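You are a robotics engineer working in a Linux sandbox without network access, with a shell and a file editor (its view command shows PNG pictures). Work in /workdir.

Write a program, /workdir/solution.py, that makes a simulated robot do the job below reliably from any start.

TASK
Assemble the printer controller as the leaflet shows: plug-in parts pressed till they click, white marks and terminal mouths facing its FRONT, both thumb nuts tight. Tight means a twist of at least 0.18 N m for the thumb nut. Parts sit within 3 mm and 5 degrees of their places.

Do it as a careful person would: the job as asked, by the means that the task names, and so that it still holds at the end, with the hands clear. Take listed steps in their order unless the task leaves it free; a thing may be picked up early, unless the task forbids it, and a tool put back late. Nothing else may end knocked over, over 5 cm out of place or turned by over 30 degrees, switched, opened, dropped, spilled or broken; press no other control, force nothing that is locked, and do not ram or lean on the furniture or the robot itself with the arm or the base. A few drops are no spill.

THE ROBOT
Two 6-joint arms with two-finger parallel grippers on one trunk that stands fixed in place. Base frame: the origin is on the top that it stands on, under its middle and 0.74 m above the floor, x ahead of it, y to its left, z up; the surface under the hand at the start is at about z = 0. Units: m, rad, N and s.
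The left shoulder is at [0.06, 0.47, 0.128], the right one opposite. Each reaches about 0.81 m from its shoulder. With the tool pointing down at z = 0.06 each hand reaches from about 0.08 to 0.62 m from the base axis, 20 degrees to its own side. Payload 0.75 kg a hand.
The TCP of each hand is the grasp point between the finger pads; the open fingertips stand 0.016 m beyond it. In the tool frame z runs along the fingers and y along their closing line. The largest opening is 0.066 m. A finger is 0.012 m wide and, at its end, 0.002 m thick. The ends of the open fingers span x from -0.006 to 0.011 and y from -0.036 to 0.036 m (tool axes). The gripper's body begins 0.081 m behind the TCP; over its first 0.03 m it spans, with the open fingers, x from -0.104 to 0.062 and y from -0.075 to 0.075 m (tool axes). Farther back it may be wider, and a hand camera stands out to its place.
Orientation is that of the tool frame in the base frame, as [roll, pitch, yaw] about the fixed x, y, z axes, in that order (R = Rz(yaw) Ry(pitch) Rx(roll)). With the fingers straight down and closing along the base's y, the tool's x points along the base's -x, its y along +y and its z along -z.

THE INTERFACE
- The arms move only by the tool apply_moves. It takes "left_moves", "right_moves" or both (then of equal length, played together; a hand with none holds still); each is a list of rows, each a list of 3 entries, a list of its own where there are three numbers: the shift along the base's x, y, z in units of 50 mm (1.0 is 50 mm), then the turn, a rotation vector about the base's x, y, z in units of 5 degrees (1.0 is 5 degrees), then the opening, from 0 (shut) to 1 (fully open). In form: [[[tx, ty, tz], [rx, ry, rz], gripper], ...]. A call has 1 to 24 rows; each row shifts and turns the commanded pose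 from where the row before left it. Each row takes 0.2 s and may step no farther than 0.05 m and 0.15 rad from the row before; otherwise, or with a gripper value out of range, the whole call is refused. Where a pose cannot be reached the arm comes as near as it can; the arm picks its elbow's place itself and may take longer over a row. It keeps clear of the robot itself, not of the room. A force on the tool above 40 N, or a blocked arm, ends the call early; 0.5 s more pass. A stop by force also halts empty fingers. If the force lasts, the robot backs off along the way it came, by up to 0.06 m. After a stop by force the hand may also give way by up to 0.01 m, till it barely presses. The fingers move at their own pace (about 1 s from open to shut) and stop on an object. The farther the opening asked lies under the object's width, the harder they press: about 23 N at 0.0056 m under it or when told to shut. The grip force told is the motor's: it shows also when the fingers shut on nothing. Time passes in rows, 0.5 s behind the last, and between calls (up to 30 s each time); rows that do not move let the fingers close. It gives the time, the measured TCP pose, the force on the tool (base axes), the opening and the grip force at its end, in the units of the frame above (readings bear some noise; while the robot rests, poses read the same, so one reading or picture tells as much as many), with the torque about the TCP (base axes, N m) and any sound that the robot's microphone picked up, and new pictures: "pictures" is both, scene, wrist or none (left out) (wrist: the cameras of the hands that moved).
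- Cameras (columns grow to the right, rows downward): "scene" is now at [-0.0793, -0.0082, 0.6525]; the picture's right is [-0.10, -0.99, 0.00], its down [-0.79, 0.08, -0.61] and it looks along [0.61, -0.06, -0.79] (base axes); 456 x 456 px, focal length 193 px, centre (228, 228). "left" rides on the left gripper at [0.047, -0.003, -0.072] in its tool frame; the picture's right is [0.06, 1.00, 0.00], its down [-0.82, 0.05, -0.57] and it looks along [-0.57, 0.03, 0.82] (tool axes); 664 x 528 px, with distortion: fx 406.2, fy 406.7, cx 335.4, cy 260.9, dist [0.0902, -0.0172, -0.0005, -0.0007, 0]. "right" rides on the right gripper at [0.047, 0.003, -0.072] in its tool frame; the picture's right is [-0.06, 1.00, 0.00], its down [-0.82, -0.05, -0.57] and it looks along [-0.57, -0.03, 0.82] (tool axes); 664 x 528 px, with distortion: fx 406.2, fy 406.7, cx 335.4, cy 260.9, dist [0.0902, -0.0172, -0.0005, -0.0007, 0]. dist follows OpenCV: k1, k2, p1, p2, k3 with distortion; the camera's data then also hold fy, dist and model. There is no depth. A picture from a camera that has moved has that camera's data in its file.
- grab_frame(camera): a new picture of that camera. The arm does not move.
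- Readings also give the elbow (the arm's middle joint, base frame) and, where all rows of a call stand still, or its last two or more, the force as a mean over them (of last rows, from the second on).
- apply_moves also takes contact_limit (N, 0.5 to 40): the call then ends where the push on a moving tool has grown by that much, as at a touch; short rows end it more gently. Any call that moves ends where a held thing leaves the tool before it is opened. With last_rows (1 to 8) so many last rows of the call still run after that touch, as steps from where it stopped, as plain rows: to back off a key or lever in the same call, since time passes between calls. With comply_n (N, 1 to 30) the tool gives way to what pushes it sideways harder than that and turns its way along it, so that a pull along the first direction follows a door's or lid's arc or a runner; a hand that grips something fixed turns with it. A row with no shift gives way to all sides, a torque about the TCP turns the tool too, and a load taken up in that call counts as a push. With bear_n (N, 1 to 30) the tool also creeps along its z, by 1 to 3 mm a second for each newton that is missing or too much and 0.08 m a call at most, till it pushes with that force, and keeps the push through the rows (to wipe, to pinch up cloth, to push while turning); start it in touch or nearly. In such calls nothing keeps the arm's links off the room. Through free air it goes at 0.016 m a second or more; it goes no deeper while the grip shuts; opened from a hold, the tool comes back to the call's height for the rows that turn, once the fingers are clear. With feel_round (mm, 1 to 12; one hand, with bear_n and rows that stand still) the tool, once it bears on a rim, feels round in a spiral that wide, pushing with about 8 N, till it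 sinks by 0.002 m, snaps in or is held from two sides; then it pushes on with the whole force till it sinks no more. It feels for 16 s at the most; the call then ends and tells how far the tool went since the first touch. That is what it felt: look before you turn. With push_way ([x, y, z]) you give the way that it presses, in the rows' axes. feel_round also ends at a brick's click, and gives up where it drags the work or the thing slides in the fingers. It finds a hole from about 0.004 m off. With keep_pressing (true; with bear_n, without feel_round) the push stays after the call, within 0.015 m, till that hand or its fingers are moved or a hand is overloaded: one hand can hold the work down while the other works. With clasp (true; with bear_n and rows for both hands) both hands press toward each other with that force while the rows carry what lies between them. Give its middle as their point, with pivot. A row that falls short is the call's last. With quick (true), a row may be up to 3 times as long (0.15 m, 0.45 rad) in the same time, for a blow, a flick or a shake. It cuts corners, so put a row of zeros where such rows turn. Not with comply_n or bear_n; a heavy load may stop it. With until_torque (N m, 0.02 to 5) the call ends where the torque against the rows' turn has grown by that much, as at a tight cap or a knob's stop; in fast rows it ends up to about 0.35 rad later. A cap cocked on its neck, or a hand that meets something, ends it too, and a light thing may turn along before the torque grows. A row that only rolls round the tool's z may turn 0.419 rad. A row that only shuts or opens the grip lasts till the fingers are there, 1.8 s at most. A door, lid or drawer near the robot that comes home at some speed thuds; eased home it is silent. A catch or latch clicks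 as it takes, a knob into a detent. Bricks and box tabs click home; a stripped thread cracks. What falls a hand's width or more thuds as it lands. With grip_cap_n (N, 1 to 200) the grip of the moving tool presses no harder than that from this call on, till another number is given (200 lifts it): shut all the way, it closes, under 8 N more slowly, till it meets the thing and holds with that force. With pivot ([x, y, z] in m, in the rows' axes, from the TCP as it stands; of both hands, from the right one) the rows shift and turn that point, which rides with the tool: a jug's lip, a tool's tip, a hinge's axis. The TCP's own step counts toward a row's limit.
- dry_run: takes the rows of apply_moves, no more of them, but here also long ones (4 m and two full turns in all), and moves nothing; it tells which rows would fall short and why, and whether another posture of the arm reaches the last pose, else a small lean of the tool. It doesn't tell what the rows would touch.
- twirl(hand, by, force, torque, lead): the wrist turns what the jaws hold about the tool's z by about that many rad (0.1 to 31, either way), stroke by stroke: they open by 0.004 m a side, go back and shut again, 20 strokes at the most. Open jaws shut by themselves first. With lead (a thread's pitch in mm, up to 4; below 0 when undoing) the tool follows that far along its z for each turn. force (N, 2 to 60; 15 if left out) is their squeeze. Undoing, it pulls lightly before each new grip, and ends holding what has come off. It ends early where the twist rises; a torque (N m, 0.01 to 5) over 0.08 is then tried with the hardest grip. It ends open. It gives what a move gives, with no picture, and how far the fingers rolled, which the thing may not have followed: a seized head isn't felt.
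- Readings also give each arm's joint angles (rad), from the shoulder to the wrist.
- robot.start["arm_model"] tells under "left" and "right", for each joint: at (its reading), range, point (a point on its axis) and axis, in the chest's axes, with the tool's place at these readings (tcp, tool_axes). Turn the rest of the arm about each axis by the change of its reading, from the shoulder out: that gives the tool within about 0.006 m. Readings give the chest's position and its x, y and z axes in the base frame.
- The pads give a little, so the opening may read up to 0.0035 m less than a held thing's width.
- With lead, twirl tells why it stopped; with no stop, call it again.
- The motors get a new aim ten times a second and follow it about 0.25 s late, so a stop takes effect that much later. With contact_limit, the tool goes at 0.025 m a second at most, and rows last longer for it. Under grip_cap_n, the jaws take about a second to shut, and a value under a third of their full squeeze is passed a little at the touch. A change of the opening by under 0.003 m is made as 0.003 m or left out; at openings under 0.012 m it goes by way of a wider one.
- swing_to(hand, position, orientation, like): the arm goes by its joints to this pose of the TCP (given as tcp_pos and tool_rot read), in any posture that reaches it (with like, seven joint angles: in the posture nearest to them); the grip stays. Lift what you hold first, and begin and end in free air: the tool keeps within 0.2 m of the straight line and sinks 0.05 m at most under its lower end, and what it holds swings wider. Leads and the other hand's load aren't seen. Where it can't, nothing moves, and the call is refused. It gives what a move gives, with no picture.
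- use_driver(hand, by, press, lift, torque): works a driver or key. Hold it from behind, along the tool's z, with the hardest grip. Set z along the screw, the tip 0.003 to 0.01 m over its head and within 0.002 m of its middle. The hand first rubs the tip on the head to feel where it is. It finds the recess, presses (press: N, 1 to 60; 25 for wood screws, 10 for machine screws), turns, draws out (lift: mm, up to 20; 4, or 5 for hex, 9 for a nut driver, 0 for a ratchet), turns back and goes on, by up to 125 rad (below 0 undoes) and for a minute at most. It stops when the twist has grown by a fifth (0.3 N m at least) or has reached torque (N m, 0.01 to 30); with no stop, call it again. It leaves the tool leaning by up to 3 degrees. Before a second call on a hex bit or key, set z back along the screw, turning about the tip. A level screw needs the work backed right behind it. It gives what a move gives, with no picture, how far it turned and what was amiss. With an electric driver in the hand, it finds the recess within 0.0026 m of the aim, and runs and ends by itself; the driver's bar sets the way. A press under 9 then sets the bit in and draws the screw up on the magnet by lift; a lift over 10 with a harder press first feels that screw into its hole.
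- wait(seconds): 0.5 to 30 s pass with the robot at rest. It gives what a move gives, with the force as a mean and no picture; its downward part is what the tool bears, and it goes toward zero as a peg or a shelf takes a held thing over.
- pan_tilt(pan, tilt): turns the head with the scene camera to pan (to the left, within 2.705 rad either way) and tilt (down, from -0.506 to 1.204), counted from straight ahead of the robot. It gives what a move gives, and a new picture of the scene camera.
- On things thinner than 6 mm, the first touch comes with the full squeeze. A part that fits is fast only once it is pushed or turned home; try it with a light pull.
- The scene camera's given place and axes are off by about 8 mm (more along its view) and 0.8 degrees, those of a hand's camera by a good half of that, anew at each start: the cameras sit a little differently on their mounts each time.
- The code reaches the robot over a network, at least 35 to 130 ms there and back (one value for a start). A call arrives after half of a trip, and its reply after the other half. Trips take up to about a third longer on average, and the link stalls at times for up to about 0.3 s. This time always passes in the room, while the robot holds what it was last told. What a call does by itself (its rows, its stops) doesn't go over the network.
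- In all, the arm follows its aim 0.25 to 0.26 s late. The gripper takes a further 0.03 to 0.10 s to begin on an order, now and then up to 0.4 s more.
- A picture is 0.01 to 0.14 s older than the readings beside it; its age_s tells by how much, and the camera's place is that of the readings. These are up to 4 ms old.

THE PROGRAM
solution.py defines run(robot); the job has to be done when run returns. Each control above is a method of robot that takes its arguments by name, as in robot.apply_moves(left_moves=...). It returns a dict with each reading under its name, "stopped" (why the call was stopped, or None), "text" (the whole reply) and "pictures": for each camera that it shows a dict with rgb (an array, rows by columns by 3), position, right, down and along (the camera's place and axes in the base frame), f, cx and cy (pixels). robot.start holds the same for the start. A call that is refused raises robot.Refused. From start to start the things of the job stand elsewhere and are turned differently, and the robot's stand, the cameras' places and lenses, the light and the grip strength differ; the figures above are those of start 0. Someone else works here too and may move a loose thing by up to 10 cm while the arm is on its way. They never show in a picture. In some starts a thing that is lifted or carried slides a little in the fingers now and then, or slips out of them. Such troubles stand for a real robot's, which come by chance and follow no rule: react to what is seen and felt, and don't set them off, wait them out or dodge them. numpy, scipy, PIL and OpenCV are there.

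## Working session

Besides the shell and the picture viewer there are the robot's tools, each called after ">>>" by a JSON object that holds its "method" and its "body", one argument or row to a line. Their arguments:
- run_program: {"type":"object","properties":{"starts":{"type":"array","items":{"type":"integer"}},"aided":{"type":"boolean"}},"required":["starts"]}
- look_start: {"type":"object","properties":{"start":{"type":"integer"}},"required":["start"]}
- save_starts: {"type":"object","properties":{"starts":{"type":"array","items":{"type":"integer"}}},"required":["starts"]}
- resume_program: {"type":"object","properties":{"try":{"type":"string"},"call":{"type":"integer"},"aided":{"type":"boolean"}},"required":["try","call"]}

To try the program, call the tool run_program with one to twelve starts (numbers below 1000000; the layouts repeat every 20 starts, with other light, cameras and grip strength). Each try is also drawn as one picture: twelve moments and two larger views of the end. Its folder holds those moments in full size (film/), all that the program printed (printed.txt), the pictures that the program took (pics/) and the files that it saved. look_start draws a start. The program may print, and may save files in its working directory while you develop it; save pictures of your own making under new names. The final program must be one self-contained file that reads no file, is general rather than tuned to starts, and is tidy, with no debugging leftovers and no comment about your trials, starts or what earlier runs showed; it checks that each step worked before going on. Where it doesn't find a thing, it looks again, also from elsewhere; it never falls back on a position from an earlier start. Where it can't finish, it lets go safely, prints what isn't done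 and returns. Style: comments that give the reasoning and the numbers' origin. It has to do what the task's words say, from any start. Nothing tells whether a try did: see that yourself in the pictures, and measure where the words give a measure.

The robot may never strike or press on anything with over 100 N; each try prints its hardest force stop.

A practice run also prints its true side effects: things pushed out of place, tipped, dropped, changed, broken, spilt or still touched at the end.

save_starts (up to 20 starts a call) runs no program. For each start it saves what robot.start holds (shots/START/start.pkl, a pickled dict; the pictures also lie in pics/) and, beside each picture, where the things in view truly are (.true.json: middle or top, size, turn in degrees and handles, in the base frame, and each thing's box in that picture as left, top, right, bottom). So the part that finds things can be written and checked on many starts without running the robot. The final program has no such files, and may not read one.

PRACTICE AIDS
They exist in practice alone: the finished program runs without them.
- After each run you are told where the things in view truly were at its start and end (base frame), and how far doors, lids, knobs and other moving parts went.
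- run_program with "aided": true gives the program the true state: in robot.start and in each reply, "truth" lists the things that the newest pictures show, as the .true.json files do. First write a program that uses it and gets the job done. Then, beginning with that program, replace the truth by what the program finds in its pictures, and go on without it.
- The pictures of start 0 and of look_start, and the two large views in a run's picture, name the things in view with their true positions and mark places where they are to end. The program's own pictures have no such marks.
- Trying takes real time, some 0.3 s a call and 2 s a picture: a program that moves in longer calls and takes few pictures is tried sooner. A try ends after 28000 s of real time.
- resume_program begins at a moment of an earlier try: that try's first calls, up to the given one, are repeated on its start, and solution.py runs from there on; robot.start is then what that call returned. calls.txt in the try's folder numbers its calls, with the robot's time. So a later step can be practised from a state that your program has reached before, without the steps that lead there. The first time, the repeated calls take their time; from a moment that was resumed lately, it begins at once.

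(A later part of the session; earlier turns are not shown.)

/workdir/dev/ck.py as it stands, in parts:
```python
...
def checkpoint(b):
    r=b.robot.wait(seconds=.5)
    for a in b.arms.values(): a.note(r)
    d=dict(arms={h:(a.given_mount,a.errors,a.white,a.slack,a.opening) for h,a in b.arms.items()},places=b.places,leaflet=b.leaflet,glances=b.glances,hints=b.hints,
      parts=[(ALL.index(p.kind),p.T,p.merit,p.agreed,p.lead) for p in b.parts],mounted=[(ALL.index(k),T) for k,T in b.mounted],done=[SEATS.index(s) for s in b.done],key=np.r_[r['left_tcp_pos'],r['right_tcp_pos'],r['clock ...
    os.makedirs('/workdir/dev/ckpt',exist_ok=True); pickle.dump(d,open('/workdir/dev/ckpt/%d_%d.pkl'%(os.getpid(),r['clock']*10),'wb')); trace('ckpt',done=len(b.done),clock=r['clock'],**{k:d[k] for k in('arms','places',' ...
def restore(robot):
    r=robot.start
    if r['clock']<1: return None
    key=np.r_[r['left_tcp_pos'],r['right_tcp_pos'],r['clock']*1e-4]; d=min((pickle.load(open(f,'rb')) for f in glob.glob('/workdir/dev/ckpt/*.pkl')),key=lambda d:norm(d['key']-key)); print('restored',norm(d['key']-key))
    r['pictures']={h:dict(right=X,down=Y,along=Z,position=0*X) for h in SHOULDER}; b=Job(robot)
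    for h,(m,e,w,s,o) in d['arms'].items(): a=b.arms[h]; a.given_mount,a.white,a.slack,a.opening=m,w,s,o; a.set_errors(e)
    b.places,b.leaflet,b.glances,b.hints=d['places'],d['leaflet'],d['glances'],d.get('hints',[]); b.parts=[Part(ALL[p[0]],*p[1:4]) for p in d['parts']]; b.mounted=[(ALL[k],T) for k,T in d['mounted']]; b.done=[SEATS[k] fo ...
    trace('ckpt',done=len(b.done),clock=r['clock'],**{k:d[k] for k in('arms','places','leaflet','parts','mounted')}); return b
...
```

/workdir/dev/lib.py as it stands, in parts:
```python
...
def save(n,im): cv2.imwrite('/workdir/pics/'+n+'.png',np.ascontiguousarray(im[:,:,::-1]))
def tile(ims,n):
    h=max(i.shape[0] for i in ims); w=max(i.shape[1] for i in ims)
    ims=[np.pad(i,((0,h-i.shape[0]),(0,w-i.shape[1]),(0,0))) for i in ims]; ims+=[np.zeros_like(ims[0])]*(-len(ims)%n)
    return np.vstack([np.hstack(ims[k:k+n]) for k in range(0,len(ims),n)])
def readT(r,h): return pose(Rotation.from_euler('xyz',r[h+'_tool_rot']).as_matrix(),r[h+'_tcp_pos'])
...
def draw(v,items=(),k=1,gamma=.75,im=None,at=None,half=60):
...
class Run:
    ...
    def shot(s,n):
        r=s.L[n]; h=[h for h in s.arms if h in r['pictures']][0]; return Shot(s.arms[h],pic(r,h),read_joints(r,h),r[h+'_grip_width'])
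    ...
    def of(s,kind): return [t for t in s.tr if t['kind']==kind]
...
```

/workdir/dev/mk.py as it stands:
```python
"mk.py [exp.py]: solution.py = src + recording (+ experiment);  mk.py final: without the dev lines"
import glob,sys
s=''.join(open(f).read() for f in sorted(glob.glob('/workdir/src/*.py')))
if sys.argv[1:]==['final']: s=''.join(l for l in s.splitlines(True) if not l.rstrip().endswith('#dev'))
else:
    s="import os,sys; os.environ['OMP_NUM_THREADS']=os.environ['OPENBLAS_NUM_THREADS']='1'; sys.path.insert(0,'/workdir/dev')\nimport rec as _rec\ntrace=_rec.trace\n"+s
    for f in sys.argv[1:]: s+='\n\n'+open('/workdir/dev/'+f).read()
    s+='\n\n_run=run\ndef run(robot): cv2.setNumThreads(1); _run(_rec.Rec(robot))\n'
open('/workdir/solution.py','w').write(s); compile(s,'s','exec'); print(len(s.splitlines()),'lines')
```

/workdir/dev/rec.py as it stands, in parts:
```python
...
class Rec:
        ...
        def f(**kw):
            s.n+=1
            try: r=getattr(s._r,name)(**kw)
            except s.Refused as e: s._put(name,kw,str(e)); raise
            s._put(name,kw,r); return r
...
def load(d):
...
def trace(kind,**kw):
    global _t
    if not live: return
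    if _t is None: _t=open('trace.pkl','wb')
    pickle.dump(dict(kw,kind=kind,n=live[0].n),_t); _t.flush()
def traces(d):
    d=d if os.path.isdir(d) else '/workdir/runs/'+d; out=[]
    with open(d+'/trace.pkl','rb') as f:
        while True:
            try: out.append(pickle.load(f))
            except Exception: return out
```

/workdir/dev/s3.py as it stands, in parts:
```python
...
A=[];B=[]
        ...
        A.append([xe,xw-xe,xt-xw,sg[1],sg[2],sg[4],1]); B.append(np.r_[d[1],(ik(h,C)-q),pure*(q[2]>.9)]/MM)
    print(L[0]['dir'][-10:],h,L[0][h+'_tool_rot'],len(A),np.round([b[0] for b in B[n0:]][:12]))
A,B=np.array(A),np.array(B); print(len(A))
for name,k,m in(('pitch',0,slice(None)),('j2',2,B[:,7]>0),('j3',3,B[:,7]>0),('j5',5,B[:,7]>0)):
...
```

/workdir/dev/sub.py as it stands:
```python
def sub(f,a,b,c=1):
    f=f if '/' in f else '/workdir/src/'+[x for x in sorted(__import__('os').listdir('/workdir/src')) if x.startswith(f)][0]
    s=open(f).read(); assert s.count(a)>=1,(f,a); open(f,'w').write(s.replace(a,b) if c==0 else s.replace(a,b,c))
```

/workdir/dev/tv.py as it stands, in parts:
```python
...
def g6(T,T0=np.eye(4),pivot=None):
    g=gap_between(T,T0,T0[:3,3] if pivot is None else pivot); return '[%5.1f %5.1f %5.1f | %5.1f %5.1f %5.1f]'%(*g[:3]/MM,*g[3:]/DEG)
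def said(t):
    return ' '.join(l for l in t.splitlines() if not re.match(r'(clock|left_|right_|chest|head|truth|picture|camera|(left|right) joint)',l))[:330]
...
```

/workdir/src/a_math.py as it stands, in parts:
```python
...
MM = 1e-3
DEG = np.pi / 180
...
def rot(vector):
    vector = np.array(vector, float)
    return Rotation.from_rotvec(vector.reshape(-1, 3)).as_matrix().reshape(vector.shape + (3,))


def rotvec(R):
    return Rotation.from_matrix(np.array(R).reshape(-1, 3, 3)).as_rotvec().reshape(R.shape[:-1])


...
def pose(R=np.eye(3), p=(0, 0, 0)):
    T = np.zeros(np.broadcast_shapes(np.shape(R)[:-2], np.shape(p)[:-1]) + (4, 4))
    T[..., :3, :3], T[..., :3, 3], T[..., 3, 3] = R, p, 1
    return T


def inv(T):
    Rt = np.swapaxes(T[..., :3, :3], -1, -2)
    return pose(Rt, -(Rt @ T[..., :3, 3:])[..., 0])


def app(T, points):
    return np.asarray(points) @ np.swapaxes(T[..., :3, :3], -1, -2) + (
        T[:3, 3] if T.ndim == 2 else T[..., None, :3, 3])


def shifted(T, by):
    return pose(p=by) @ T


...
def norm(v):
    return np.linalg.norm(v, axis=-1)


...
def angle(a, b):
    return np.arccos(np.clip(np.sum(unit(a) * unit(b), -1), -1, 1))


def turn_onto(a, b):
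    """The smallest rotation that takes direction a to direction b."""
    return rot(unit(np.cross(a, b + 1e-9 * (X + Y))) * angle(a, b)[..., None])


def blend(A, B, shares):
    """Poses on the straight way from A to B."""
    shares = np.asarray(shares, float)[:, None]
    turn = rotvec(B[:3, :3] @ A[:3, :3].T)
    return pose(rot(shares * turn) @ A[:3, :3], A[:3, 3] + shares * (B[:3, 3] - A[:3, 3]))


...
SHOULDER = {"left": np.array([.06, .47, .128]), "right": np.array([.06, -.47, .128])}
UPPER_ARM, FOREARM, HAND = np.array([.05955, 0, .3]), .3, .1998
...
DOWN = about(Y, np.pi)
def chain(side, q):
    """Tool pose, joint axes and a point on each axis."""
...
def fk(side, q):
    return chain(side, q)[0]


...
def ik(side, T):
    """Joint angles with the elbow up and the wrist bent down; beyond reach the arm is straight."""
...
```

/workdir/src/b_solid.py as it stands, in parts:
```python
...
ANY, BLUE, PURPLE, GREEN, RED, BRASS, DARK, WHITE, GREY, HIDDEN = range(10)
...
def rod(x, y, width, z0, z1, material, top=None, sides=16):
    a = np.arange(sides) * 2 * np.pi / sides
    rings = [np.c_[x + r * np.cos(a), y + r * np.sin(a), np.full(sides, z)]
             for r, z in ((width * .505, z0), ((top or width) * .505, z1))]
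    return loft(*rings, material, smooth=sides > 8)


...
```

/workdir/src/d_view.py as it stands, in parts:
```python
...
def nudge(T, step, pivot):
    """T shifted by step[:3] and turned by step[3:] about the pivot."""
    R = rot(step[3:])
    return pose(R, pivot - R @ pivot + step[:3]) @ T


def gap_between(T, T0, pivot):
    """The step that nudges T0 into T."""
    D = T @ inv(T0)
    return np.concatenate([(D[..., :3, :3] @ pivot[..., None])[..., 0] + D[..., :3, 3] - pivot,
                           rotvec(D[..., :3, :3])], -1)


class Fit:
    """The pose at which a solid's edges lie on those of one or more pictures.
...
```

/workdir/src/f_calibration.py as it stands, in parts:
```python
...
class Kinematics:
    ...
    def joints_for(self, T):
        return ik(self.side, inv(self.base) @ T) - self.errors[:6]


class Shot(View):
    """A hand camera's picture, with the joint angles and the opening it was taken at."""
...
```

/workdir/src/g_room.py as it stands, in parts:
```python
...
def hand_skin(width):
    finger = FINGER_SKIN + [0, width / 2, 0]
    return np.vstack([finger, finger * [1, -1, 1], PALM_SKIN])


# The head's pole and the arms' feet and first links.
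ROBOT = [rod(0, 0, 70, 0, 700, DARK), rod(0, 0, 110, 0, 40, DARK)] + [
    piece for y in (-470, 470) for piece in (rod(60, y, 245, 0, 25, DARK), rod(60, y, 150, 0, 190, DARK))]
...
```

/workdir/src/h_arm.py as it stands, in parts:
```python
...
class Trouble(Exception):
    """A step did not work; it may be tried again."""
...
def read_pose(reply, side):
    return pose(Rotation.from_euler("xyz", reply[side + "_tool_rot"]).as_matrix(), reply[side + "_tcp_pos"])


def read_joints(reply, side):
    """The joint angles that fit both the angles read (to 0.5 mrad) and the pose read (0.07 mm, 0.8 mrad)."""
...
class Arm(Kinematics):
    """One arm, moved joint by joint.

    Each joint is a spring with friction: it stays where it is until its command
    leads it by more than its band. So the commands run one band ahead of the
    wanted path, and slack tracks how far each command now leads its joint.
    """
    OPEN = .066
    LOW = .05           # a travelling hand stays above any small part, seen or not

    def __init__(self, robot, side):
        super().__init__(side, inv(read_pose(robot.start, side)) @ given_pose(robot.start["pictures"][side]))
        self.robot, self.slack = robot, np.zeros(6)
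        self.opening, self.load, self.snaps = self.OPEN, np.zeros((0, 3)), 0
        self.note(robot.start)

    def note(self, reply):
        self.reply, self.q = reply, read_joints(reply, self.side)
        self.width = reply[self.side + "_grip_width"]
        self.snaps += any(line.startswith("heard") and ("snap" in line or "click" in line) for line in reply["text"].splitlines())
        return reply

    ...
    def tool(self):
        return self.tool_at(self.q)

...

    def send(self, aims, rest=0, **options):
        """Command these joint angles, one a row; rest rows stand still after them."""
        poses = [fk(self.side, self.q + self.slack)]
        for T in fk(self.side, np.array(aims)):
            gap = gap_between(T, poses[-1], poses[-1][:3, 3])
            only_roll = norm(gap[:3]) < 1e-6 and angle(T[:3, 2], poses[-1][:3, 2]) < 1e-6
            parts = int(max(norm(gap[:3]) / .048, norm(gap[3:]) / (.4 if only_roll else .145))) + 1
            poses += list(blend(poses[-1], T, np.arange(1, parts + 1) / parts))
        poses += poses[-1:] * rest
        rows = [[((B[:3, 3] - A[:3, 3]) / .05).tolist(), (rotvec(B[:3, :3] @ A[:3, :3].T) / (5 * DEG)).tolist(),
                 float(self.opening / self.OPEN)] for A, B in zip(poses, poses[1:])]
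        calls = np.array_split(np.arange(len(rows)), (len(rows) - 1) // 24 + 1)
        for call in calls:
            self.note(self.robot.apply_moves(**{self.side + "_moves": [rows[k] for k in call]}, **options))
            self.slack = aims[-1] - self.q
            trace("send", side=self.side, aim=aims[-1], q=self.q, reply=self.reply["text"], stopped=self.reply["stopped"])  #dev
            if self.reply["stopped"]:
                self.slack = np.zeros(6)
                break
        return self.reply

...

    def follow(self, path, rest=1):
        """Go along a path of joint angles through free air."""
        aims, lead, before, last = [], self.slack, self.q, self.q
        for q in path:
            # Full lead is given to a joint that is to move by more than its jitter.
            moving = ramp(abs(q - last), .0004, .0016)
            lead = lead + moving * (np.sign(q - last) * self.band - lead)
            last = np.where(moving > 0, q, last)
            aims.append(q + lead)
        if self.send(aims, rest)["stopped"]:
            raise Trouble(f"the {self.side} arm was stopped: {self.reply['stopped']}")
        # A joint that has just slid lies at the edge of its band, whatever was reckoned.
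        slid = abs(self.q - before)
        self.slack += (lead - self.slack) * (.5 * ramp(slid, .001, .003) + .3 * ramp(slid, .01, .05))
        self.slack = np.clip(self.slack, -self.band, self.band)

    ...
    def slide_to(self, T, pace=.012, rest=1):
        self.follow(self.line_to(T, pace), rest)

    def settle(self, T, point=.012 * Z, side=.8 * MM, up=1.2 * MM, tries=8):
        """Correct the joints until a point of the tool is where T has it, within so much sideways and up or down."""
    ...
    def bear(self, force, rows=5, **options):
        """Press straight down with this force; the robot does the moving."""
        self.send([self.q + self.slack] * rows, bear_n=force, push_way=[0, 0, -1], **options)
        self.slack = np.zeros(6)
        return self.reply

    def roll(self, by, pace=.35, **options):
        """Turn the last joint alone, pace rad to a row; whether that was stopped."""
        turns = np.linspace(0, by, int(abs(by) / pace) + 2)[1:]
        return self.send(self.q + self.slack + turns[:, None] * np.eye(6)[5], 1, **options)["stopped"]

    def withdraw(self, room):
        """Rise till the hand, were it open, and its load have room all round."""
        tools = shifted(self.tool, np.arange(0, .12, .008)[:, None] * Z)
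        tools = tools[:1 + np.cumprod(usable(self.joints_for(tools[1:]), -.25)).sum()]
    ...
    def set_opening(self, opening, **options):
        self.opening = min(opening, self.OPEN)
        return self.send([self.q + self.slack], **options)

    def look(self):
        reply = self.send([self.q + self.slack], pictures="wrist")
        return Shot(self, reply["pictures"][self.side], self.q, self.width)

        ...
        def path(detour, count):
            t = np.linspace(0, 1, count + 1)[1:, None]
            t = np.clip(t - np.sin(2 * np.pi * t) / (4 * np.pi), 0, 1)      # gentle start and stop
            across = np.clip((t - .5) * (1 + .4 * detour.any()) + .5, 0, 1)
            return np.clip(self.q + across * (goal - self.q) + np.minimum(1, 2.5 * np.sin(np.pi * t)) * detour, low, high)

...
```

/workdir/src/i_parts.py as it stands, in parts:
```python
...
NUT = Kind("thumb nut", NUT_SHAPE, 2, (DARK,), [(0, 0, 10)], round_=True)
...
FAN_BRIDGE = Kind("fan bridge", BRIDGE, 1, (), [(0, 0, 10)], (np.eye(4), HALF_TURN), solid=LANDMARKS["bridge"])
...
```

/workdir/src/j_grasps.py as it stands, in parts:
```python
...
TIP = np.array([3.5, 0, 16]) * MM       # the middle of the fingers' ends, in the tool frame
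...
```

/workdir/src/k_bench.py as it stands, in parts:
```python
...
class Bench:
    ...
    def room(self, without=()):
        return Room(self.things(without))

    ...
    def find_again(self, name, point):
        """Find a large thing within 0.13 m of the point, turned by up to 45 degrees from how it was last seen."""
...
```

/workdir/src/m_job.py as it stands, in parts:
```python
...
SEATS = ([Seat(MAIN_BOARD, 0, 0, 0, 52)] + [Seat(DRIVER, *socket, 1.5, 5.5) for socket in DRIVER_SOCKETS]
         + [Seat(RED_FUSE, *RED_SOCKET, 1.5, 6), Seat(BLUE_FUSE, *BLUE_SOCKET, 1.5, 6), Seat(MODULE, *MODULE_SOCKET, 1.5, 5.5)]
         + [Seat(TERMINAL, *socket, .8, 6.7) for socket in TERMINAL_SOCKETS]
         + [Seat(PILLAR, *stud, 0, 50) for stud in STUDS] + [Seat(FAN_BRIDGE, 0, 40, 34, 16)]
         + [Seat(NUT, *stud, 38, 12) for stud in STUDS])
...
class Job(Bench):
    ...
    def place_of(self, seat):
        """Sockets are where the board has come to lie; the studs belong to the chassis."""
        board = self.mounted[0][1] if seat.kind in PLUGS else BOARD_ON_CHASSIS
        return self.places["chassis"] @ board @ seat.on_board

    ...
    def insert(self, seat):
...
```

```bash
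cd /workdir && python - <<'E'
s=open('dev/s3.py').read()
s=s.replace("    print(L[0]['dir']","    0 and print(L[0]['dir']").replace("print(len(A))","print(len(A),np.flatnonzero(abs(B[:,0])>70),B[abs(B[:,0])>70,0]); ok=abs(B[:,0])<70; A,B=A[ok],B[ok]; B[:,7]*=abs(B[:,1:7]).max(1)<60")
open('dev/s3.py','w').write(s)
E
python dev/s3.py
```

```text
266 [199 200 201 202 203 204 205 206 207 208 209 212 213 214 215 216] [-162.68 -235.9  -197.8    90.99  173.46  235.69  119.05  189.28   75.71  188.87  220.53  251.71  128.96  202.73 -199.42 -123.51]
pitch [-68.   17.4 -73.5  10.8   6.2   2.3 -18.3] res 9.9 250
j2 [ -70.3 -135.7  -26.1    9.4    0.     0.9   33.8] res 7.2 137
j3 [-13.9  65.4 -19.4  -1.    6.9  -0.9 -21.3] res 6.7 137
j5 [ 15.5  -4.  -12.9   0.8  -1.5   2.6  -5.2] res 8.2 137
```

```bash
cd /workdir && cat > dev/s4.py <<'E'
from lib import *
from tv import said
L=load('019_start4')[:95]; h='right'; C=DOWN; tr={t['n']:t for t in traces('019_start4') if t['kind']=='send'}; k=0
for r in L[1:]:
    mv=r['kw'].get(h+'_moves') if r['call']=='apply_moves' else None
    if not mv: continue
    for t,w,g in mv: C=rot(np.array(w)*5*DEG)@C
    q=read_joints(r,h); d=rotvec(C@fk(h,q)[:3,:3].T)
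    if norm(d)>.07 or k:
        print(r['n'],len(mv),d.round(3),q,tr[r['n']]['aim'],said(r['text'])[:200]); k+=1
    if k>6: break
E
python dev/s4.py
```

```text
53 23 [ 0.22 -0.07 -0.34] [ 2.05  0.57  0.79 -0.33  2.14 -1.53] [ 2.01  0.84  0.59 -0.33  2.04 -1.14] right hand out of reach, approached as far as the arm can: row 18 (row 18: the arm would meet the robot's body; short by 0.017 m and 0.087 rad)
54 1 [ 0.22 -0.07 -0.34] [ 2.05  0.58  0.79 -0.34  2.14 -1.53] [ 2.05  0.58  0.79 -0.34  2.14 -1.52] 
55 13 [ 0.17  0.18 -0.31] [ 2.13  0.09  1.83 -0.54  1.13 -2.05] [ 2.14  0.09  1.84 -0.57  1.13 -2.04] 
56 1 [ 0.17  0.18 -0.31] [ 2.13  0.09  1.83 -0.54  1.13 -2.05] [ 2.13  0.09  1.84 -0.54  1.13 -2.05] 
57 9 [ 0.09  0.22 -0.31] [ 2.18 -0.26  2.22 -0.53  0.97 -2.54] [ 2.18 -0.26  2.23 -0.54  0.97 -2.52] 
58 1 [ 0.09  0.22 -0.31] [ 2.18 -0.26  2.22 -0.53  0.97 -2.54] [ 2.18 -0.27  2.23 -0.53  0.97 -2.54] 
59 22 [ 0.13 -0.   -0.38] [ 2.01 -0.3   2.22 -0.18  1.32 -1.04] [ 1.81 -0.37  2.25  0.19  1.63  0.43] 
```

```bash
cd /workdir && cat > dev/s5.py <<'E'
from lib import *
from tv import said
def dist(h,q):
    T,ax,p=chain(h,q); seg=np.linspace(p[2],p[3],30); hs=app(T,hand_skin(.066)); return 'forearm %.3f wrist %.3f hand %.3f z %.2f'%(norm(seg[:,:2]).min(),norm(p[3][:2]),norm(hs[:,:2]).min(),p[3][2]),norm(seg[:,:2]).min()
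best=[]
for d in sorted(glob.glob('/workdir/runs/0[012]*')):
    if not os.path.exists(d+'/rec.pkl'): continue
    for r in load(d):
        if 'text' not in r or 'left_tcp_pos' not in r: continue
        for h in SHOULDER:
            if h+'_moves' not in r['kw']: continue
            q=read_joints(r,h)
            if 'out of reach' in r['text']: print(d[-11:],r['n'],q,dist(h,q)[0],said(r['text'])[60:200])
            else: best.append((dist(h,q)[1],dist(h,q)[0]))
print(*[b[1] for b in sorted(set(best))[:8]],sep='\n')
E
python dev/s5.py | tail -32
```

```text
/013_start5 99 [0.86 0.98 0.24 0.19 1.94 1.68] forearm 0.352 wrist 0.430 hand 0.342 z 0.35 ow 20 (row 20: the arm is stretched; short by 0.003 m and 0.035 rad)
/016_start5 86 [0.87 0.95 0.23 0.15 1.98 1.51] forearm 0.349 wrist 0.421 hand 0.344 z 0.37 ow 17 (row 17: the arm is stretched; short by 0.004 m and 0.035 rad)
/019_start4 53 [ 2.05  0.57  0.79 -0.33  2.14 -1.53] forearm 0.164 wrist 0.176 hand 0.070 z 0.41 ow 18 (row 18: the arm would meet the robot's body; short by 0.017 m and 0.087 rad)
forearm 0.071 wrist 0.118 hand 0.075 z 0.17
forearm 0.083 wrist 0.123 hand 0.076 z 0.15
forearm 0.083 wrist 0.123 hand 0.076 z 0.15
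forearm 0.084 wrist 0.123 hand 0.077 z 0.16
forearm 0.084 wrist 0.123 hand 0.076 z 0.16
forearm 0.084 wrist 0.123 hand 0.077 z 0.15
forearm 0.084 wrist 0.123 hand 0.076 z 0.16
forearm 0.084 wrist 0.123 hand 0.077 z 0.16
```

```bash
cd /workdir && python - <<'E'
import sys; sys.path.insert(0,'dev')
from sub import sub
s=open('src/h_arm.py').read()
a=s.index('    def send(self, aims'); b=s.index('    def follow(self')
s=s[:a]+'''    def reach_out(self, q):
        return norm((fk(self.side, q)[..., :3, 3] - SHOULDER[self.side])[..., :2])

    def against_sag(self, q):
        """The command under which the arm, free of friction, hangs at these angles."""
        return q - np.multiply.outer(self.reach_out(q), [0, .04, 0, 0, 0, 0]) - [0, 0, .009, 0, 0, 0]

    def send(self, aims, rest=0, **options):
        """Command these joint angles, one a row; rest rows stand still after them. Returns why it stopped, if it did.

        Rows are steps from the robot's last command. Its orientation is known
        exactly, as the sum of all rows: a roll about any other axis would wobble.
        """
        orders = self.against_sag(np.vstack([self.q + self.slack, aims]))
        T = fk(self.side, orders[0])
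        if self.aimed is not None:
            orders += ik(self.side, pose(self.aimed, T[:3, 3] + HAND * (self.aimed[:, 2] - T[:3, 2]))) - orders[0]
        poses = [fk(self.side, orders[0])]
        for T in fk(self.side, orders[1:]):
            gap = gap_between(T, poses[-1], poses[-1][:3, 3])
            only_roll = norm(gap[:3]) < 1e-6 and angle(T[:3, 2], poses[-1][:3, 2]) < 1e-6
            parts = int(max(norm(gap[:3]) / .048, norm(gap[3:]) / (.4 if only_roll else .145))) + 1
            poses += list(blend(poses[-1], T, np.arange(1, parts + 1) / parts))
        poses += poses[-1:] * rest
        rows = [[((B[:3, 3] - A[:3, 3]) / .05).tolist(), (rotvec(B[:3, :3] @ A[:3, :3].T) / (5 * DEG)).tolist(),
                 float(self.opening / self.OPEN)] for A, B in zip(poses, poses[1:])]
        for call in np.array_split(np.arange(len(rows)), (len(rows) - 1) // 24 + 1):
            reply = self.note(self.robot.apply_moves(**{self.side + "_moves": [rows[k] for k in call]}, **options))
            trace("send", side=self.side, aim=aims[-1], q=self.q, reply=reply["text"], stopped=reply["stopped"])  #dev
            if reply["stopped"] or "out of reach" in reply["text"]:
                # The robot now commands the pose that it has got to.
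                self.aimed, self.slack = None, self.q - self.against_sag(self.q)
                return reply["stopped"] or "out of reach"
        self.aimed, self.slack = poses[-1][:3, :3], aims[-1] - self.q
        return None

    @property
    def band(self):
        """As measured with slow ramps; the shoulder's grows with the load on it."""
        return np.array([1.8, 20 * self.reach_out(self.q), 4.5, 1.2, 1.5, 2.5]) * .9e-3

'''+s[b:]
open('src/h_arm.py','w').write(s)
sub('h_arm','''        if self.send(aims, rest)["stopped"]:
            raise Trouble(f"the {self.side} arm was stopped: {self.reply['stopped']}")
''','''        stop = self.send(aims, rest)
        if stop:
            raise Trouble(f"the {self.side} arm was stopped: {stop}")
''')
sub('h_arm','''        self.send([self.q + self.slack] * rows, bear_n=force, push_way=[0, 0, -1], **options)
        self.slack = np.zeros(6)
        return self.reply
''','''        self.send([self.q + self.slack] * rows, bear_n=force, push_way=[0, 0, -1], **options)
        self.slack = self.lead_down(force)

    def lead_down(self, force):
        """By how much the commands lead the joints when the hand presses down with this force."""
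        down = self.joints_for(shifted(self.tool, -MM * Z)) - self.q
        return np.sign(down) * self.band + down * force / self.STIFFNESS

    def push(self, force):
        """Press down lightly, or with no force cease to; unlike with bear, the command stays known."""
        self.send([self.q + (force > 0) * self.lead_down(force)], 1)
''')
sub('h_arm','''1, **options)["stopped"]''','1, **options)')
sub('h_arm','''        return self.send([self.q + self.slack], **options)''','''        self.send([self.q + self.slack], **options)''')
sub('h_arm','''        reply = self.send([self.q + self.slack], pictures="wrist")
        return Shot(self, reply["pictures"]''','''        self.send([self.q + self.slack], pictures="wrist")
        return Shot(self, self.reply["pictures"]''')
sub('h_arm','''    LOW = .05 ''','''    STIFFNESS = .6      # N for each mm that the command lies below the hand
    LOW = .05 ''')
sub('h_arm','''        self.note(robot.start)
''','''        self.note(robot.start)
        # A hand that hangs straight down but for its sag was told to.
        self.aimed = DOWN if norm(rotvec(read_pose(robot.start, side)[:3, :3] @ DOWN.T)) < 2 * DEG else None
''')
sub('g_room','''# The head's pole and the arms' feet and first links.
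ROBOT = [rod(0, 0, 70, 0, 700, DARK), rod(0, 0, 110, 0, 40, DARK)] + [''','''# The head's pole, with the room that the robot insists on round it, and the arms' feet and first links.
ROBOT = [rod(0, 0, 120, 0, 700, DARK)] + [''')
sub('dev/ck.py',"a.slack,a.opening) for","a.slack,a.opening,a.aimed) for")
sub('dev/ck.py',"for h,(m,e,w,s,o) in d['arms'].items(): a=b.arms[h];","for h,(m,e,w,s,o,*R) in d['arms'].items(): a=b.arms[h]; a.aimed=R[0] if R else None;")
E
grep -n "send(\|\.bear(" src/*.py | grep -v "def " | cut -c1-170
cat > dev/s6.py <<'E'
from lib import *
L=load('019_start6')[:99]+load('021_start6')[1:]+load('022_start6')[1:135]; C=DOWN
for r in L[1:]:
    for t,w,g in (r['kw'].get('left_moves') or []): C=rot(np.array(w)*5*DEG)@C
pickle.dump(C,open('/workdir/dev/aimed.pkl','wb')); print(len(L)-1,rotvec(C@readT(r,'left')[:3,:3].T)/MM)
E
python dev/s6.py
cat > dev/x5.py <<'E'
def run(robot):
    robot.start['clock']=580.
    _g=glob.glob; glob.glob=lambda p:_g('/workdir/dev/ckpt/*_5800.pkl'); b=restore(robot)
    arm=b.left; arm.slack=np.zeros(6); arm.opening=0; place=b.place_of(SEATS[16]); arm.aimed=pickle.load(open('/workdir/dev/aimed.pkl','rb'))
    def st(what):
        r=arm.reply; o=app(inv(place),app(arm.tool,.016*Z))/MM
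        print(what,'t%.0f'%r['clock'],'tip',np.round(o,1),'lean %.1f'%(angle(arm.tool[:3,2],-Z)/DEG),'q6 %.2f lag %.0f'%(arm.q[5],arm.slack[5]/MM),'w %.1f'%(arm.width/MM),'Fz',r['left_wrist_force'][2],'Mz',r['left_ft_torque'][2],r['stopped'] or '',*[l for l in r['text'].splitlines() if l.startswith('heard')])
    def nut():
        s=arm.look(); f=max((Fit(NUT.solid,[s],shifted(place,h*MM*Z),(4,3,2),(.0007,.0007,.003,.02,.02,.02)) for h in (0,2.5,5)),key=lambda f:f.merit); print('  nut',np.round((inv(place)@f.T)[:3,3]/MM,1),'%.2f'%f.agreed,f.count); return f.agreed
    st('start'); axis=app(arm.tool,.016*Z)
    try:
        arm.slide_to(shifted(arm.tool,-.008*Z),.002); st('low'); arm.push(3); st('push')
        stop=arm.roll(2.9-arm.q[5],.2,until_torque=.25); st('first')
        for k in range(9):
            arm.push(0); arm.set_opening(.032); st('open')
            T=lambda: pose(turn_onto(arm.tool[:3,2],-Z)@arm.tool[:3,:3],np.r_[axis[:2],place[2,3]+.016+.0065])
            arm.settle(T(),side=1.2*MM,up=2*MM,tries=4)
            arm.roll(-2.9-arm.q[5]); st('back')
            arm.settle(T(),side=.8*MM,up=2*MM,tries=4); st('settled')
            if nut()<.3: return
            arm.set_opening(0); arm.push(1); st('shut')
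            for j in range(3):
                stop=arm.roll(5.75/3,.25 if k<3 else .1,until_torque=.25); st('turn')
                if stop: break
            if stop: break
        arm.send([arm.q+arm.slack]*3); st('rest')
        for tq in (.25,.3):
            arm.roll(min(.3,3-arm.q[5]),.03,until_torque=tq); st('again')
        arm.push(0); arm.set_opening(.04); st('open'); nut()
        arm.withdraw(b.room()); b.find_again('chassis',b.places['chassis'][:3,3]); print(place[:3,3],b.place_of(SEATS[16])[:3,3])
    except Exception: print(traceback.format_exc()[-700:])
E
python dev/mk.py ck.py x5.py
```

```text
src/h_arm.py:113:        stop = self.send(aims, rest)
src/h_arm.py:143:        self.send([self.q + self.slack] * rows, bear_n=force, push_way=[0, 0, -1], **options)
src/h_arm.py:153:        self.send([self.q + (force > 0) * self.lead_down(force)], 1)
src/h_arm.py:158:        return self.send(self.q + self.slack + turns[:, None] * np.eye(6)[5], 1, **options)
src/h_arm.py:171:        self.send([self.q + self.slack], **options)
src/h_arm.py:174:        self.send([self.q + self.slack], pictures="wrist")
src/m_job.py:242:                arm.bear(28, rows=12)
src/m_job.py:244:        arm.bear(2)
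src/m_job.py:258:            arm.bear(4, rows=6)
src/m_job.py:265:                arm.bear(5, **options)
src/m_job.py:293:            arm.bear(4, rows=6)
375 [ -8.95 -15.15   5.32]
2264 lines
```

```bash
cd /workdir && python - <<'E'
import sys; sys.path.insert(0,'dev')
from sub import sub
sub('h_arm',"return np.sign(down) * self.band + down","return np.clip(down / .0005, -1, 1) * self.band + down")
E
python dev/mk.py ck.py x5.py
```

```text
2264 lines
```

>>> {"method": "resume_program", "body": {
  "try": "022_start6",
  "call": 375,
  "aided": true
}}

```text
start 6: the program ran to its end; ended at 981 s after 97 calls; force stops 0; side effects: none; picture: runs/024_start6/film.png
truly, at the start (base frame, m): controller chassis middle [0.345, 0.0, 0.042], turned -90.0 degrees; main board middle [0.278, 0.25, 0.031], turned -90.0 degrees; bridge pillar middle [0.479, 0.113, 0.026], turned -99.0 degrees; bridge pillar middle [0.342, -0.13, 0.026], turned 153.0 degrees; fan bridge middle [0.425, 0.25, 0.027], turned -90.0 degrees; motor driver middle [0.478, -0.189, 0.02], turned -155.0 degrees; motor driver middle [0.458, -0.012, 0.02], turned -126.0 degrees; motor driver middle [0.521, -0.27, 0.01], turned 156.0 degrees; motor driver middle [0.394, -0.319, 0.02], turned -118.0 degrees; motor driver middle [0.374, -0.367, 0.02], turned 56.0 degrees; network module middle [0.482, -0.101, 0.018], turned 165.0 degrees; flat fuse middle [0.292, -0.382, 0.006], turned -108.0 degrees; flat fuse middle [0.332, -0.224, 0.012], turned -36.0 degrees; terminal block middle [0.108, -0.118, 0.007], turned 92.0 degrees; terminal block middle [0.066, -0.272, 0.007], turned 0.0 degrees; terminal block middle [0.203, -0.385, 0.007], turned -58.0 degrees
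truly, at the end (base frame, m): controller chassis middle [0.345, 0.0, 0.042], turned -90.0 degrees; main board middle [0.344, 0.0, 0.035], turned -90.0 degrees; fan bridge middle [0.384, 0.001, 0.067], turned -90.0 degrees; motor driver middle [0.478, -0.189, 0.02], turned -155.0 degrees; motor driver middle [0.458, -0.012, 0.02], turned -126.0 degrees; motor driver middle [0.394, -0.319, 0.02], turned -118.0 degrees; motor driver middle [0.374, -0.366, 0.02], turned 57.0 degrees; network module middle [0.482, -0.101, 0.018], turned 165.0 degrees; flat fuse middle [0.294, -0.383, 0.003], turned -148.0 degrees; flat fuse middle [0.332, -0.224, 0.012], turned -36.0 degrees; terminal block middle [0.108, -0.118, 0.007], turned 92.0 degrees; terminal block middle [0.066, -0.272, 0.007], turned 0.0 degrees; terminal block middle [0.203, -0.385, 0.007], turned -58.0 degrees; thumb nut middle [0.454, -0.248, 0.017], turned -120.0 degrees; thumb nut middle [0.384, 0.084, 0.07], turned -178.0 degrees; controller kit board middle [0.34, 0.0, 0.01], turned -90.0 degrees
896 tip [-0.  -1.2  6.1] lean 1.0 q6 0.92 lag 4 w 24.1 Fz 1.1 Mz 0.08 
turn t901 tip [-0.8 -1.2  5.5] lean 0.7 q6 2.84 lag 10 w 24.1 Fz 0.9 Mz 0.1 
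open t902 tip [-0.7 -1.1  5.7] lean 0.7 q6 2.84 lag -2 w 32.1 Fz -1.7 Mz 0.04 
back t907 tip [-1.3 -2.2  4.3] lean 0.6 q6 -2.90 lag -6 w 32.1 Fz -1.9 Mz 0.01 
settled t910 tip [-0.4 -1.   6.7] lean 0.8 q6 -2.90 lag -2 w 32.1 Fz -1.3 Mz 0.02 
  nut [-0.3 -0.7  2. ] 0.57 251
shut t912 tip [-0.2 -0.6  6.9] lean 0.9 q6 -2.90 lag -1 w 24.1 Fz 6.1 Mz 0.0 
turn t917 tip [-0.3 -1.1  6.4] lean 1.2 q6 -0.98 lag 4 w 24.2 Fz 8.2 Mz 0.01 
turn t922 tip [-0.6 -0.8  6.1] lean 1.3 q6 0.94 lag -2 w 24.1 Fz 1.1 Mz 0.06 
turn t927 tip [-0.1 -0.6  5.8] lean 1.0 q6 2.86 lag -2 w 24.1 Fz 3.7 Mz 0.03 
open t929 tip [ 0.2 -1.   5.8] lean 1.0 q6 2.86 lag -5 w 32.1 Fz -1.3 Mz 0.01 
back t934 tip [ 0.3 -1.3  5.4] lean 1.0 q6 -2.90 lag -3 w 32.1 Fz -2.2 Mz 0.0 
settled t934 tip [ 0.3 -1.3  5.4] lean 1.0 q6 -2.90 lag -3 w 32.1 Fz -2.2 Mz 0.0 
  nut [ 0.1 -0.8  1.3] 0.54 250
shut t937 tip [-0.4 -1.1  5.6] lean 1.0 q6 -2.90 lag 0 w 24.1 Fz 0.7 Mz 0.0 
turn t942 tip [-0.1 -0.6  5.3] lean 1.1 q6 -0.99 lag 10 w 24.2 Fz 9.4 Mz 0.03 
turn t946 tip [ 0.1 -0.6  4.8] lean 1.2 q6 0.94 lag -1 w 24.1 Fz 3.6 Mz 0.01 
turn t951 tip [-0.3 -0.9  4.5] lean 1.0 q6 2.85 lag 5 w 24.1 Fz -0.2 Mz 0.11 
open t953 tip [ 0.  -1.1  4.6] lean 1.0 q6 2.85 lag -6 w 32.1 Fz 0.1 Mz -0.01 
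back t959 tip [ 0.1 -1.   6.4] lean 1.0 q6 -2.90 lag -1 w 32.1 Fz -2.9 Mz -0.01 
settled t959 tip [ 0.1 -1.   6.4] lean 1.0 q6 -2.90 lag -1 w 32.1 Fz -2.9 Mz -0.01 
  nut [-0.1 -0.7 -0.1] 0.59 247
shut t962 tip [ 0.2 -0.5  6.6] lean 1.0 q6 -2.90 lag 0 w 24.1 Fz 1.1 Mz 0.04 
turn t966 tip [ 0.2 -0.8  6.3] lean 1.4 q6 -1.76 lag 0 w 24.2 Fz 2.8 Mz -0.21 stopped in row 13 (left hand): the torque grew by the amount asked; the commanded pose is now the measured one
rest t967 tip [ 0.3 -0.8  6.3] lean 1.4 q6 -1.76 lag 5 w 24.2 Fz 3.0 Mz -0.18 
again t969 tip [ 0.2 -0.9  6.3] lean 1.4 q6 -1.74 lag 0 w 24.2 Fz 2.0 Mz -0.13 stopped in row 4 (left hand): the torque grew by the amount asked; the commanded pose is now the measured one
again t970 tip [ 0.2 -0.9  6.3] lean 1.4 q6 -1.71 lag 0 w 24.2 Fz 1.4 Mz -0.04 stopped in row 4 (left hand): the torque grew by the amount asked; the commanded pose is now the measured one
open t972 tip [ 1.  -0.   8.4] lean 1.8 q6 -1.72 lag 7 w 40.1 Fz -3.3 Mz -0.05 
  nut [-0.5 -0.5 -0.6] 0.61 256
[0.38226871 0.08998818 0.063     ] [0.38103927 0.08999465 0.063     ]
```

```bash
cd /workdir && head -24 runs/024_start6/printed.txt | cut -c1-150; python - <<'E'
import sys; sys.path.insert(0,'dev')
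from lib import *
L=load('024_start6')
for r in L:
    if r.get('stopped'): print(r['n'],len(r['kw']['left_moves']),r['kw'].get('until_torque'),r['left_ft_torque'],'\n'.join(l for l in r['text'].splitlines() if not l.startswith(('right','chest','head','truth','left_')))[:500]); print([ (t['name'],t['centre'],t['yaw']) for t in r['truth'] if 'nut' in t['name']])
for r in L:
    for t in r.get('truth',[]):
        if t['name']=='thumb nut' and t['centre'][2]>.05: print(r['n'],t['centre'],t['yaw'],[k for k in t if k not in('centre','yaw','name','size','box')])
E
```

```text
restored 0.1310286228272281
start t580 tip [-0.  -1.1 16.5] lean 1.3 q6 0.66 lag 0 w 24.2 Fz 2.0 Mz 0.01 
low t809 tip [-1.1 -1.   9.6] lean 1.3 q6 0.66 lag 0 w 24.3 Fz 6.2 Mz -0.03 
push t810 tip [-1.  -1.   9.5] lean 1.5 q6 0.66 lag 0 w 24.3 Fz 14.3 Mz -0.01 
first t814 tip [-0.2 -0.6  8.6] lean 1.4 q6 2.89 lag 14 w 24.2 Fz 6.2 Mz 0.06 
open t815 tip [-0.6 -0.9  8.6] lean 1.2 q6 2.88 lag 2 w 32.2 Fz -0.6 Mz 0.02 
back t822 tip [ 0.6 -0.5  5.1] lean 1.0 q6 -2.89 lag -4 w 32.2 Fz -1.2 Mz -0.01 
settled t825 tip [ 1.  -1.1  5.9] lean 1.0 q6 -2.90 lag 1 w 32.2 Fz 0.0 Mz 0.03 
  nut [-0.1 -0.6  5.4] 0.42 239
shut t828 tip [ 0.5 -0.4  5.9] lean 1.1 q6 -2.90 lag 0 w 24.1 Fz 9.8 Mz -0.03 
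turn t831 tip [-0.4 -1.8  5.3] lean 0.8 q6 -0.98 lag 4 w 24.1 Fz 6.1 Mz 0.01 
turn t833 tip [-1.5 -0.5  5. ] lean 1.0 q6 0.93 lag 1 w 24.1 Fz 4.4 Mz 0.0 
turn t835 tip [0.  0.  4.6] lean 0.9 q6 2.85 lag 6 w 24.1 Fz 1.5 Mz 0.01 
open t837 tip [-0.4 -0.8  4.8] lean 0.8 q6 2.85 lag -0 w 32.1 Fz 0.2 Mz -0.03 
back t842 tip [-0.3 -0.6  4.1] lean 0.8 q6 -2.90 lag -3 w 32.1 Fz 0.5 Mz 0.03 
settled t844 tip [-0.3 -1.3  6.5] lean 0.6 q6 -2.90 lag -2 w 32.1 Fz -3.9 Mz 0.08 
  nut [-0.3 -0.8  4.7] 0.48 245
shut t847 tip [-0.3 -0.8  6.8] lean 0.7 q6 -2.90 lag 0 w 24.2 Fz 3.7 Mz 0.05 
turn t850 tip [-0.5 -1.4  6.3] lean 1.0 q6 -0.98 lag 0 w 24.2 Fz 7.0 Mz 0.01 
turn t852 tip [-0.9 -0.7  6.1] lean 1.1 q6 0.94 lag -1 w 24.1 Fz 3.3 Mz 0.07 
turn t854 tip [-0.4 -0.5  5.7] lean 0.9 q6 2.85 lag 5 w 24.1 Fz 0.2 Mz 0.08 
open t856 tip [-0.5 -0.6  5.9] lean 0.8 q6 2.85 lag -2 w 32.1 Fz -2.6 Mz 0.05 
back t860 tip [-1.3 -1.1  4.1] lean 0.7 q6 -2.89 lag -10 w 32.1 Fz -1.5 Mz -0.02 
settled t862 tip [-0.4 -1.8  5.3] lean 0.8 q6 -2.90 lag -1 w 32.1 Fz -4.6 Mz 0.03 
86 21 0.25 [0.06, 0.21, -0.21] clock: 966.1
left joints allow a turn about the tool's z of: [4.712, -1.222]
stopped in row 13 (left hand): the torque grew by the amount asked; the commanded pose is now the measured one
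[('thumb nut', [0.454, -0.248, 0.017], -120.0), ('thumb nut', [0.384, 0.084, 0.07], -175.0)]
88 12 0.25 [0.37, 0.44, -0.13] clock: 968.7
left joints allow a turn about the tool's z of: [4.712, -1.222]
stopped in row 4 (left hand): the torque grew by the amount asked; the commanded pose is now the measured one
[('thumb nut', [0.454, -0.248, 0.017], -120.0), ('thumb nut', [0.384, 0.084, 0.07], -176.0)]
89 12 0.3 [0.22, 0.24, -0.04] clock: 970.3
left joints allow a turn about the tool's z of: [4.712, -1.222]
stopped in row 4 (left hand): the torque grew by the amount asked; the commanded pose is now the measured one
[('thumb nut', [0.454, -0.248, 0.017], -120.0), ('thumb nut', [0.384, 0.084, 0.07], -178.0)]
0 [0.384, 0.084, 0.083] -160.0 ['tilt', 'foot_top_z']
1 [0.384, 0.085, 0.076] -160.0 ['tilt', 'foot_top_z']
2 [0.384, 0.085, 0.076] -161.0 ['tilt', 'foot_top_z']
3 [0.384, 0.085, 0.076] 70.0 ['tilt', 'foot_top_z']
4 [0.384, 0.085, 0.076] 70.0 ['tilt', 'foot_top_z']
5 [0.384, 0.085, 0.076] 70.0 ['tilt', 'foot_top_z']
6 [0.384, 0.085, 0.076] 70.0 ['tilt', 'foot_top_z']
7 [0.384, 0.085, 0.076] 70.0 ['tilt', 'foot_top_z']
8 [0.384, 0.085, 0.076] 70.0 ['tilt', 'foot_top_z']
9 [0.384, 0.085, 0.076] 70.0 ['tilt', 'foot_top_z']
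10 [0.384, 0.085, 0.076] 70.0 ['tilt', 'foot_top_z']
11 [0.384, 0.085, 0.076] 70.0 ['tilt', 'foot_top_z']
12 [0.384, 0.085, 0.076] 70.0 ['tilt', 'foot_top_z']
13 [0.384, 0.085, 0.076] 70.0 ['tilt', 'foot_top_z']
14 [0.384, 0.085, 0.076] 70.0 ['tilt', 'foot_top_z']
15 [0.384, 0.085, 0.076] 70.0 ['tilt', 'foot_top_z']
16 [0.384, 0.085, 0.076] -40.0 ['tilt', 'foot_top_z']
17 [0.384, 0.085, 0.075] -150.0 ['tilt', 'foot_top_z']
18 [0.384, 0.085, 0.075] 100.0 ['tilt', 'foot_top_z']
19 [0.384, 0.085, 0.075] 100.0 ['tilt', 'foot_top_z']
20 [0.384, 0.085, 0.075] 100.0 ['tilt', 'foot_top_z']
21 [0.384, 0.085, 0.075] 100.0 ['tilt', 'foot_top_z']
22 [0.384, 0.085, 0.075] 100.0 ['tilt', 'foot_top_z']
23 [0.384, 0.085, 0.075] 100.0 ['tilt', 'foot_top_z']
24 [0.384, 0.085, 0.075] 100.0 ['tilt', 'foot_top_z']
25 [0.384, 0.085, 0.075] 100.0 ['tilt', 'foot_top_z']
26 [0.384, 0.085, 0.075] 101.0 ['tilt', 'foot_top_z']
27 [0.384, 0.085, 0.075] 100.0 ['tilt', 'foot_top_z']
28 [0.384, 0.085, 0.075] -10.0 ['tilt', 'foot_top_z']
29 [0.384, 0.085, 0.075] -119.0 ['tilt', 'foot_top_z']
30 [0.384, 0.085, 0.074] 131.0 ['tilt', 'foot_top_z']
31 [0.384, 0.085, 0.074] 131.0 ['tilt', 'foot_top_z']
32 [0.384, 0.085, 0.074] 131.0 ['tilt', 'foot_top_z']
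33 [0.384, 0.085, 0.074] 131.0 ['tilt', 'foot_top_z']
34 [0.384, 0.085, 0.074] 131.0 ['tilt', 'foot_top_z']
35 [0.384, 0.085, 0.074] 131.0 ['tilt', 'foot_top_z']
36 [0.384, 0.085, 0.074] 131.0 ['tilt', 'foot_top_z']
37 [0.384, 0.085, 0.074] 131.0 ['tilt', 'foot_top_z']
38 [0.384, 0.085, 0.074] 130.0 ['tilt', 'foot_top_z']
39 [0.384, 0.085, 0.074] 20.0 ['tilt', 'foot_top_z']
40 [0.384, 0.085, 0.074] -89.0 ['tilt', 'foot_top_z']
41 [0.384, 0.085, 0.073] 161.0 ['tilt', 'foot_top_z']
42 [0.384, 0.085, 0.073] 161.0 ['tilt', 'foot_top_z']
43 [0.384, 0.085, 0.073] 161.0 ['tilt', 'foot_top_z']
44 [0.384, 0.085, 0.073] 161.0 ['tilt', 'foot_top_z']
45 [0.384, 0.085, 0.073] 161.0 ['tilt', 'foot_top_z']
46 [0.384, 0.085, 0.073] 161.0 ['tilt', 'foot_top_z']
47 [0.384, 0.085, 0.073] 161.0 ['tilt', 'foot_top_z']
48 [0.384, 0.085, 0.073] 161.0 ['tilt', 'foot_top_z']
49 [0.384, 0.085, 0.073] 161.0 ['tilt', 'foot_top_z']
50 [0.384, 0.085, 0.073] 161.0 ['tilt', 'foot_top_z']
51 [0.384, 0.085, 0.073] 161.0 ['tilt', 'foot_top_z']
52 [0.384, 0.085, 0.073] 161.0 ['tilt', 'foot_top_z']
53 [0.384, 0.085, 0.073] 50.0 ['tilt', 'foot_top_z']
54 [0.384, 0.085, 0.073] -60.0 ['tilt', 'foot_top_z']
55 [0.384, 0.085, 0.072] -170.0 ['tilt', 'foot_top_z']
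56 [0.384, 0.085, 0.072] -170.0 ['tilt', 'foot_top_z']
57 [0.384, 0.085, 0.072] -170.0 ['tilt', 'foot_top_z']
58 [0.384, 0.085, 0.072] -170.0 ['tilt', 'foot_top_z']
59 [0.384, 0.085, 0.072] -170.0 ['tilt', 'foot_top_z']
60 [0.384, 0.085, 0.072] -170.0 ['tilt', 'foot_top_z']
61 [0.384, 0.085, 0.072] -170.0 ['tilt', 'foot_top_z']
62 [0.384, 0.085, 0.072] -170.0 ['tilt', 'foot_top_z']
63 [0.384, 0.085, 0.072] -170.0 ['tilt', 'foot_top_z']
64 [0.384, 0.085, 0.072] -170.0 ['tilt', 'foot_top_z']
65 [0.384, 0.085, 0.072] 80.0 ['tilt', 'foot_top_z']
66 [0.384, 0.084, 0.072] -30.0 ['tilt', 'foot_top_z']
67 [0.384, 0.084, 0.071] -140.0 ['tilt', 'foot_top_z']
68 [0.384, 0.084, 0.071] -140.0 ['tilt', 'foot_top_z']
69 [0.384, 0.084, 0.071] -140.0 ['tilt', 'foot_top_z']
70 [0.384, 0.084, 0.071] -140.0 ['tilt', 'foot_top_z']
71 [0.384, 0.084, 0.071] -140.0 ['tilt', 'foot_top_z']
72 [0.384, 0.084, 0.071] -140.0 ['tilt', 'foot_top_z']
73 [0.384, 0.085, 0.071] -140.0 ['tilt', 'foot_top_z']
74 [0.384, 0.084, 0.071] -140.0 ['tilt', 'foot_top_z']
75 [0.384, 0.084, 0.071] 110.0 ['tilt', 'foot_top_z']
76 [0.384, 0.084, 0.071] 0.0 ['tilt', 'foot_top_z']
77 [0.384, 0.084, 0.071] -110.0 ['tilt', 'foot_top_z']
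78 [0.384, 0.084, 0.071] -110.0 ['tilt', 'foot_top_z']
79 [0.384, 0.084, 0.071] -110.0 ['tilt', 'foot_top_z']
80 [0.384, 0.084, 0.071] -110.0 ['tilt', 'foot_top_z']
81 [0.384, 0.084, 0.071] -110.0 ['tilt', 'foot_top_z']
82 [0.384, 0.084, 0.071] -110.0 ['tilt', 'foot_top_z']
83 [0.384, 0.084, 0.071] -110.0 ['tilt', 'foot_top_z']
84 [0.384, 0.084, 0.071] -110.0 ['tilt', 'foot_top_z']
85 [0.384, 0.084, 0.071] -110.0 ['tilt', 'foot_top_z']
86 [0.384, 0.084, 0.07] -175.0 ['tilt', 'foot_top_z']
87 [0.384, 0.084, 0.07] -175.0 ['tilt', 'foot_top_z']
88 [0.384, 0.084, 0.07] -176.0 ['tilt', 'foot_top_z']
89 [0.384, 0.084, 0.07] -178.0 ['tilt', 'foot_top_z']
90 [0.384, 0.084, 0.07] -178.0 ['tilt', 'foot_top_z']
91 [0.384, 0.084, 0.07] -178.0 ['tilt', 'foot_top_z']
92 [0.384, 0.084, 0.07] -178.0 ['tilt', 'foot_top_z']
93 [0.384, 0.084, 0.07] -178.0 ['tilt', 'foot_top_z']
94 [0.384, 0.084, 0.07] -178.0 ['tilt', 'foot_top_z']
95 [0.384, 0.084, 0.07] -178.0 ['tilt', 'foot_top_z']
96 [0.384, 0.084, 0.07] -178.0 ['tilt', 'foot_top_z']
97 [0.384, 0.084, 0.07] -178.0 ['tilt', 'foot_top_z']
```

```bash
cd /workdir
cat > dev/s7.py <<'E'
from lib import *
from tv import g6
R=Run('022_start6'); hs=R.of('held'); ims=[]
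for t in hs[:2]:
    s=R.shot(t['n']); v=copy.copy(s); v.T=s.arm.mount; print(t['n'],t['near'],t['agreed'])
    T0=hs[0]['T0']
    for a in (-15,-5,0,2,5,15):
        f=Fit(FAN_BRIDGE.solid,[v],nudge(T0,np.r_[0,0,0,0,a*DEG,0],TIP),(14,10,6,4,3,2),(.003,.0005,.003,.015,.15,.015),TIP); print(a,g6(f.T,T0,TIP),'%.2f %d'%(f.agreed,f.count))
    ims.append(draw(v,[(FAN_BRIDGE.solid,t['T'])]))
save('a',tile(ims,2))
E
python dev/s7.py
```

```text
15 0.5302491103202847 0.7164179104477612
-15 [ -0.2  -0.4   0.9 |  -0.1 -10.8   0.1] 0.64 201
-5 [ -0.5   0.1   0.4 |  -0.2  -0.9  -0.3] 0.56 287
0 [ -0.5   0.1   0.4 |  -0.2  -0.9  -0.3] 0.56 283
2 [ -0.5   0.1   0.4 |  -0.2  -0.9  -0.3] 0.56 284
5 [ -0.5   0.1   0.4 |  -0.2  -0.9  -0.3] 0.55 284
15 [ -0.5  -0.2  -1.0 |  -0.1   6.7  -0.4] 0.44 249
17 0.6149253731343284 0.7583081570996979
-15 [  0.8  -0.1   2.1 |   0.0  -6.8  -0.0] 0.73 337
-5 [  0.0   0.1   1.9 |   0.1   2.3   0.0] 0.75 330
0 [  0.0   0.1   1.9 |   0.1   2.3   0.0] 0.75 330
2 [  0.0   0.1   1.9 |   0.1   2.3   0.0] 0.75 330
5 [  0.0   0.1   1.9 |   0.1   2.3   0.0] 0.75 330
15 [  0.0   0.1   1.9 |   0.1   2.3   0.0] 0.75 329
```

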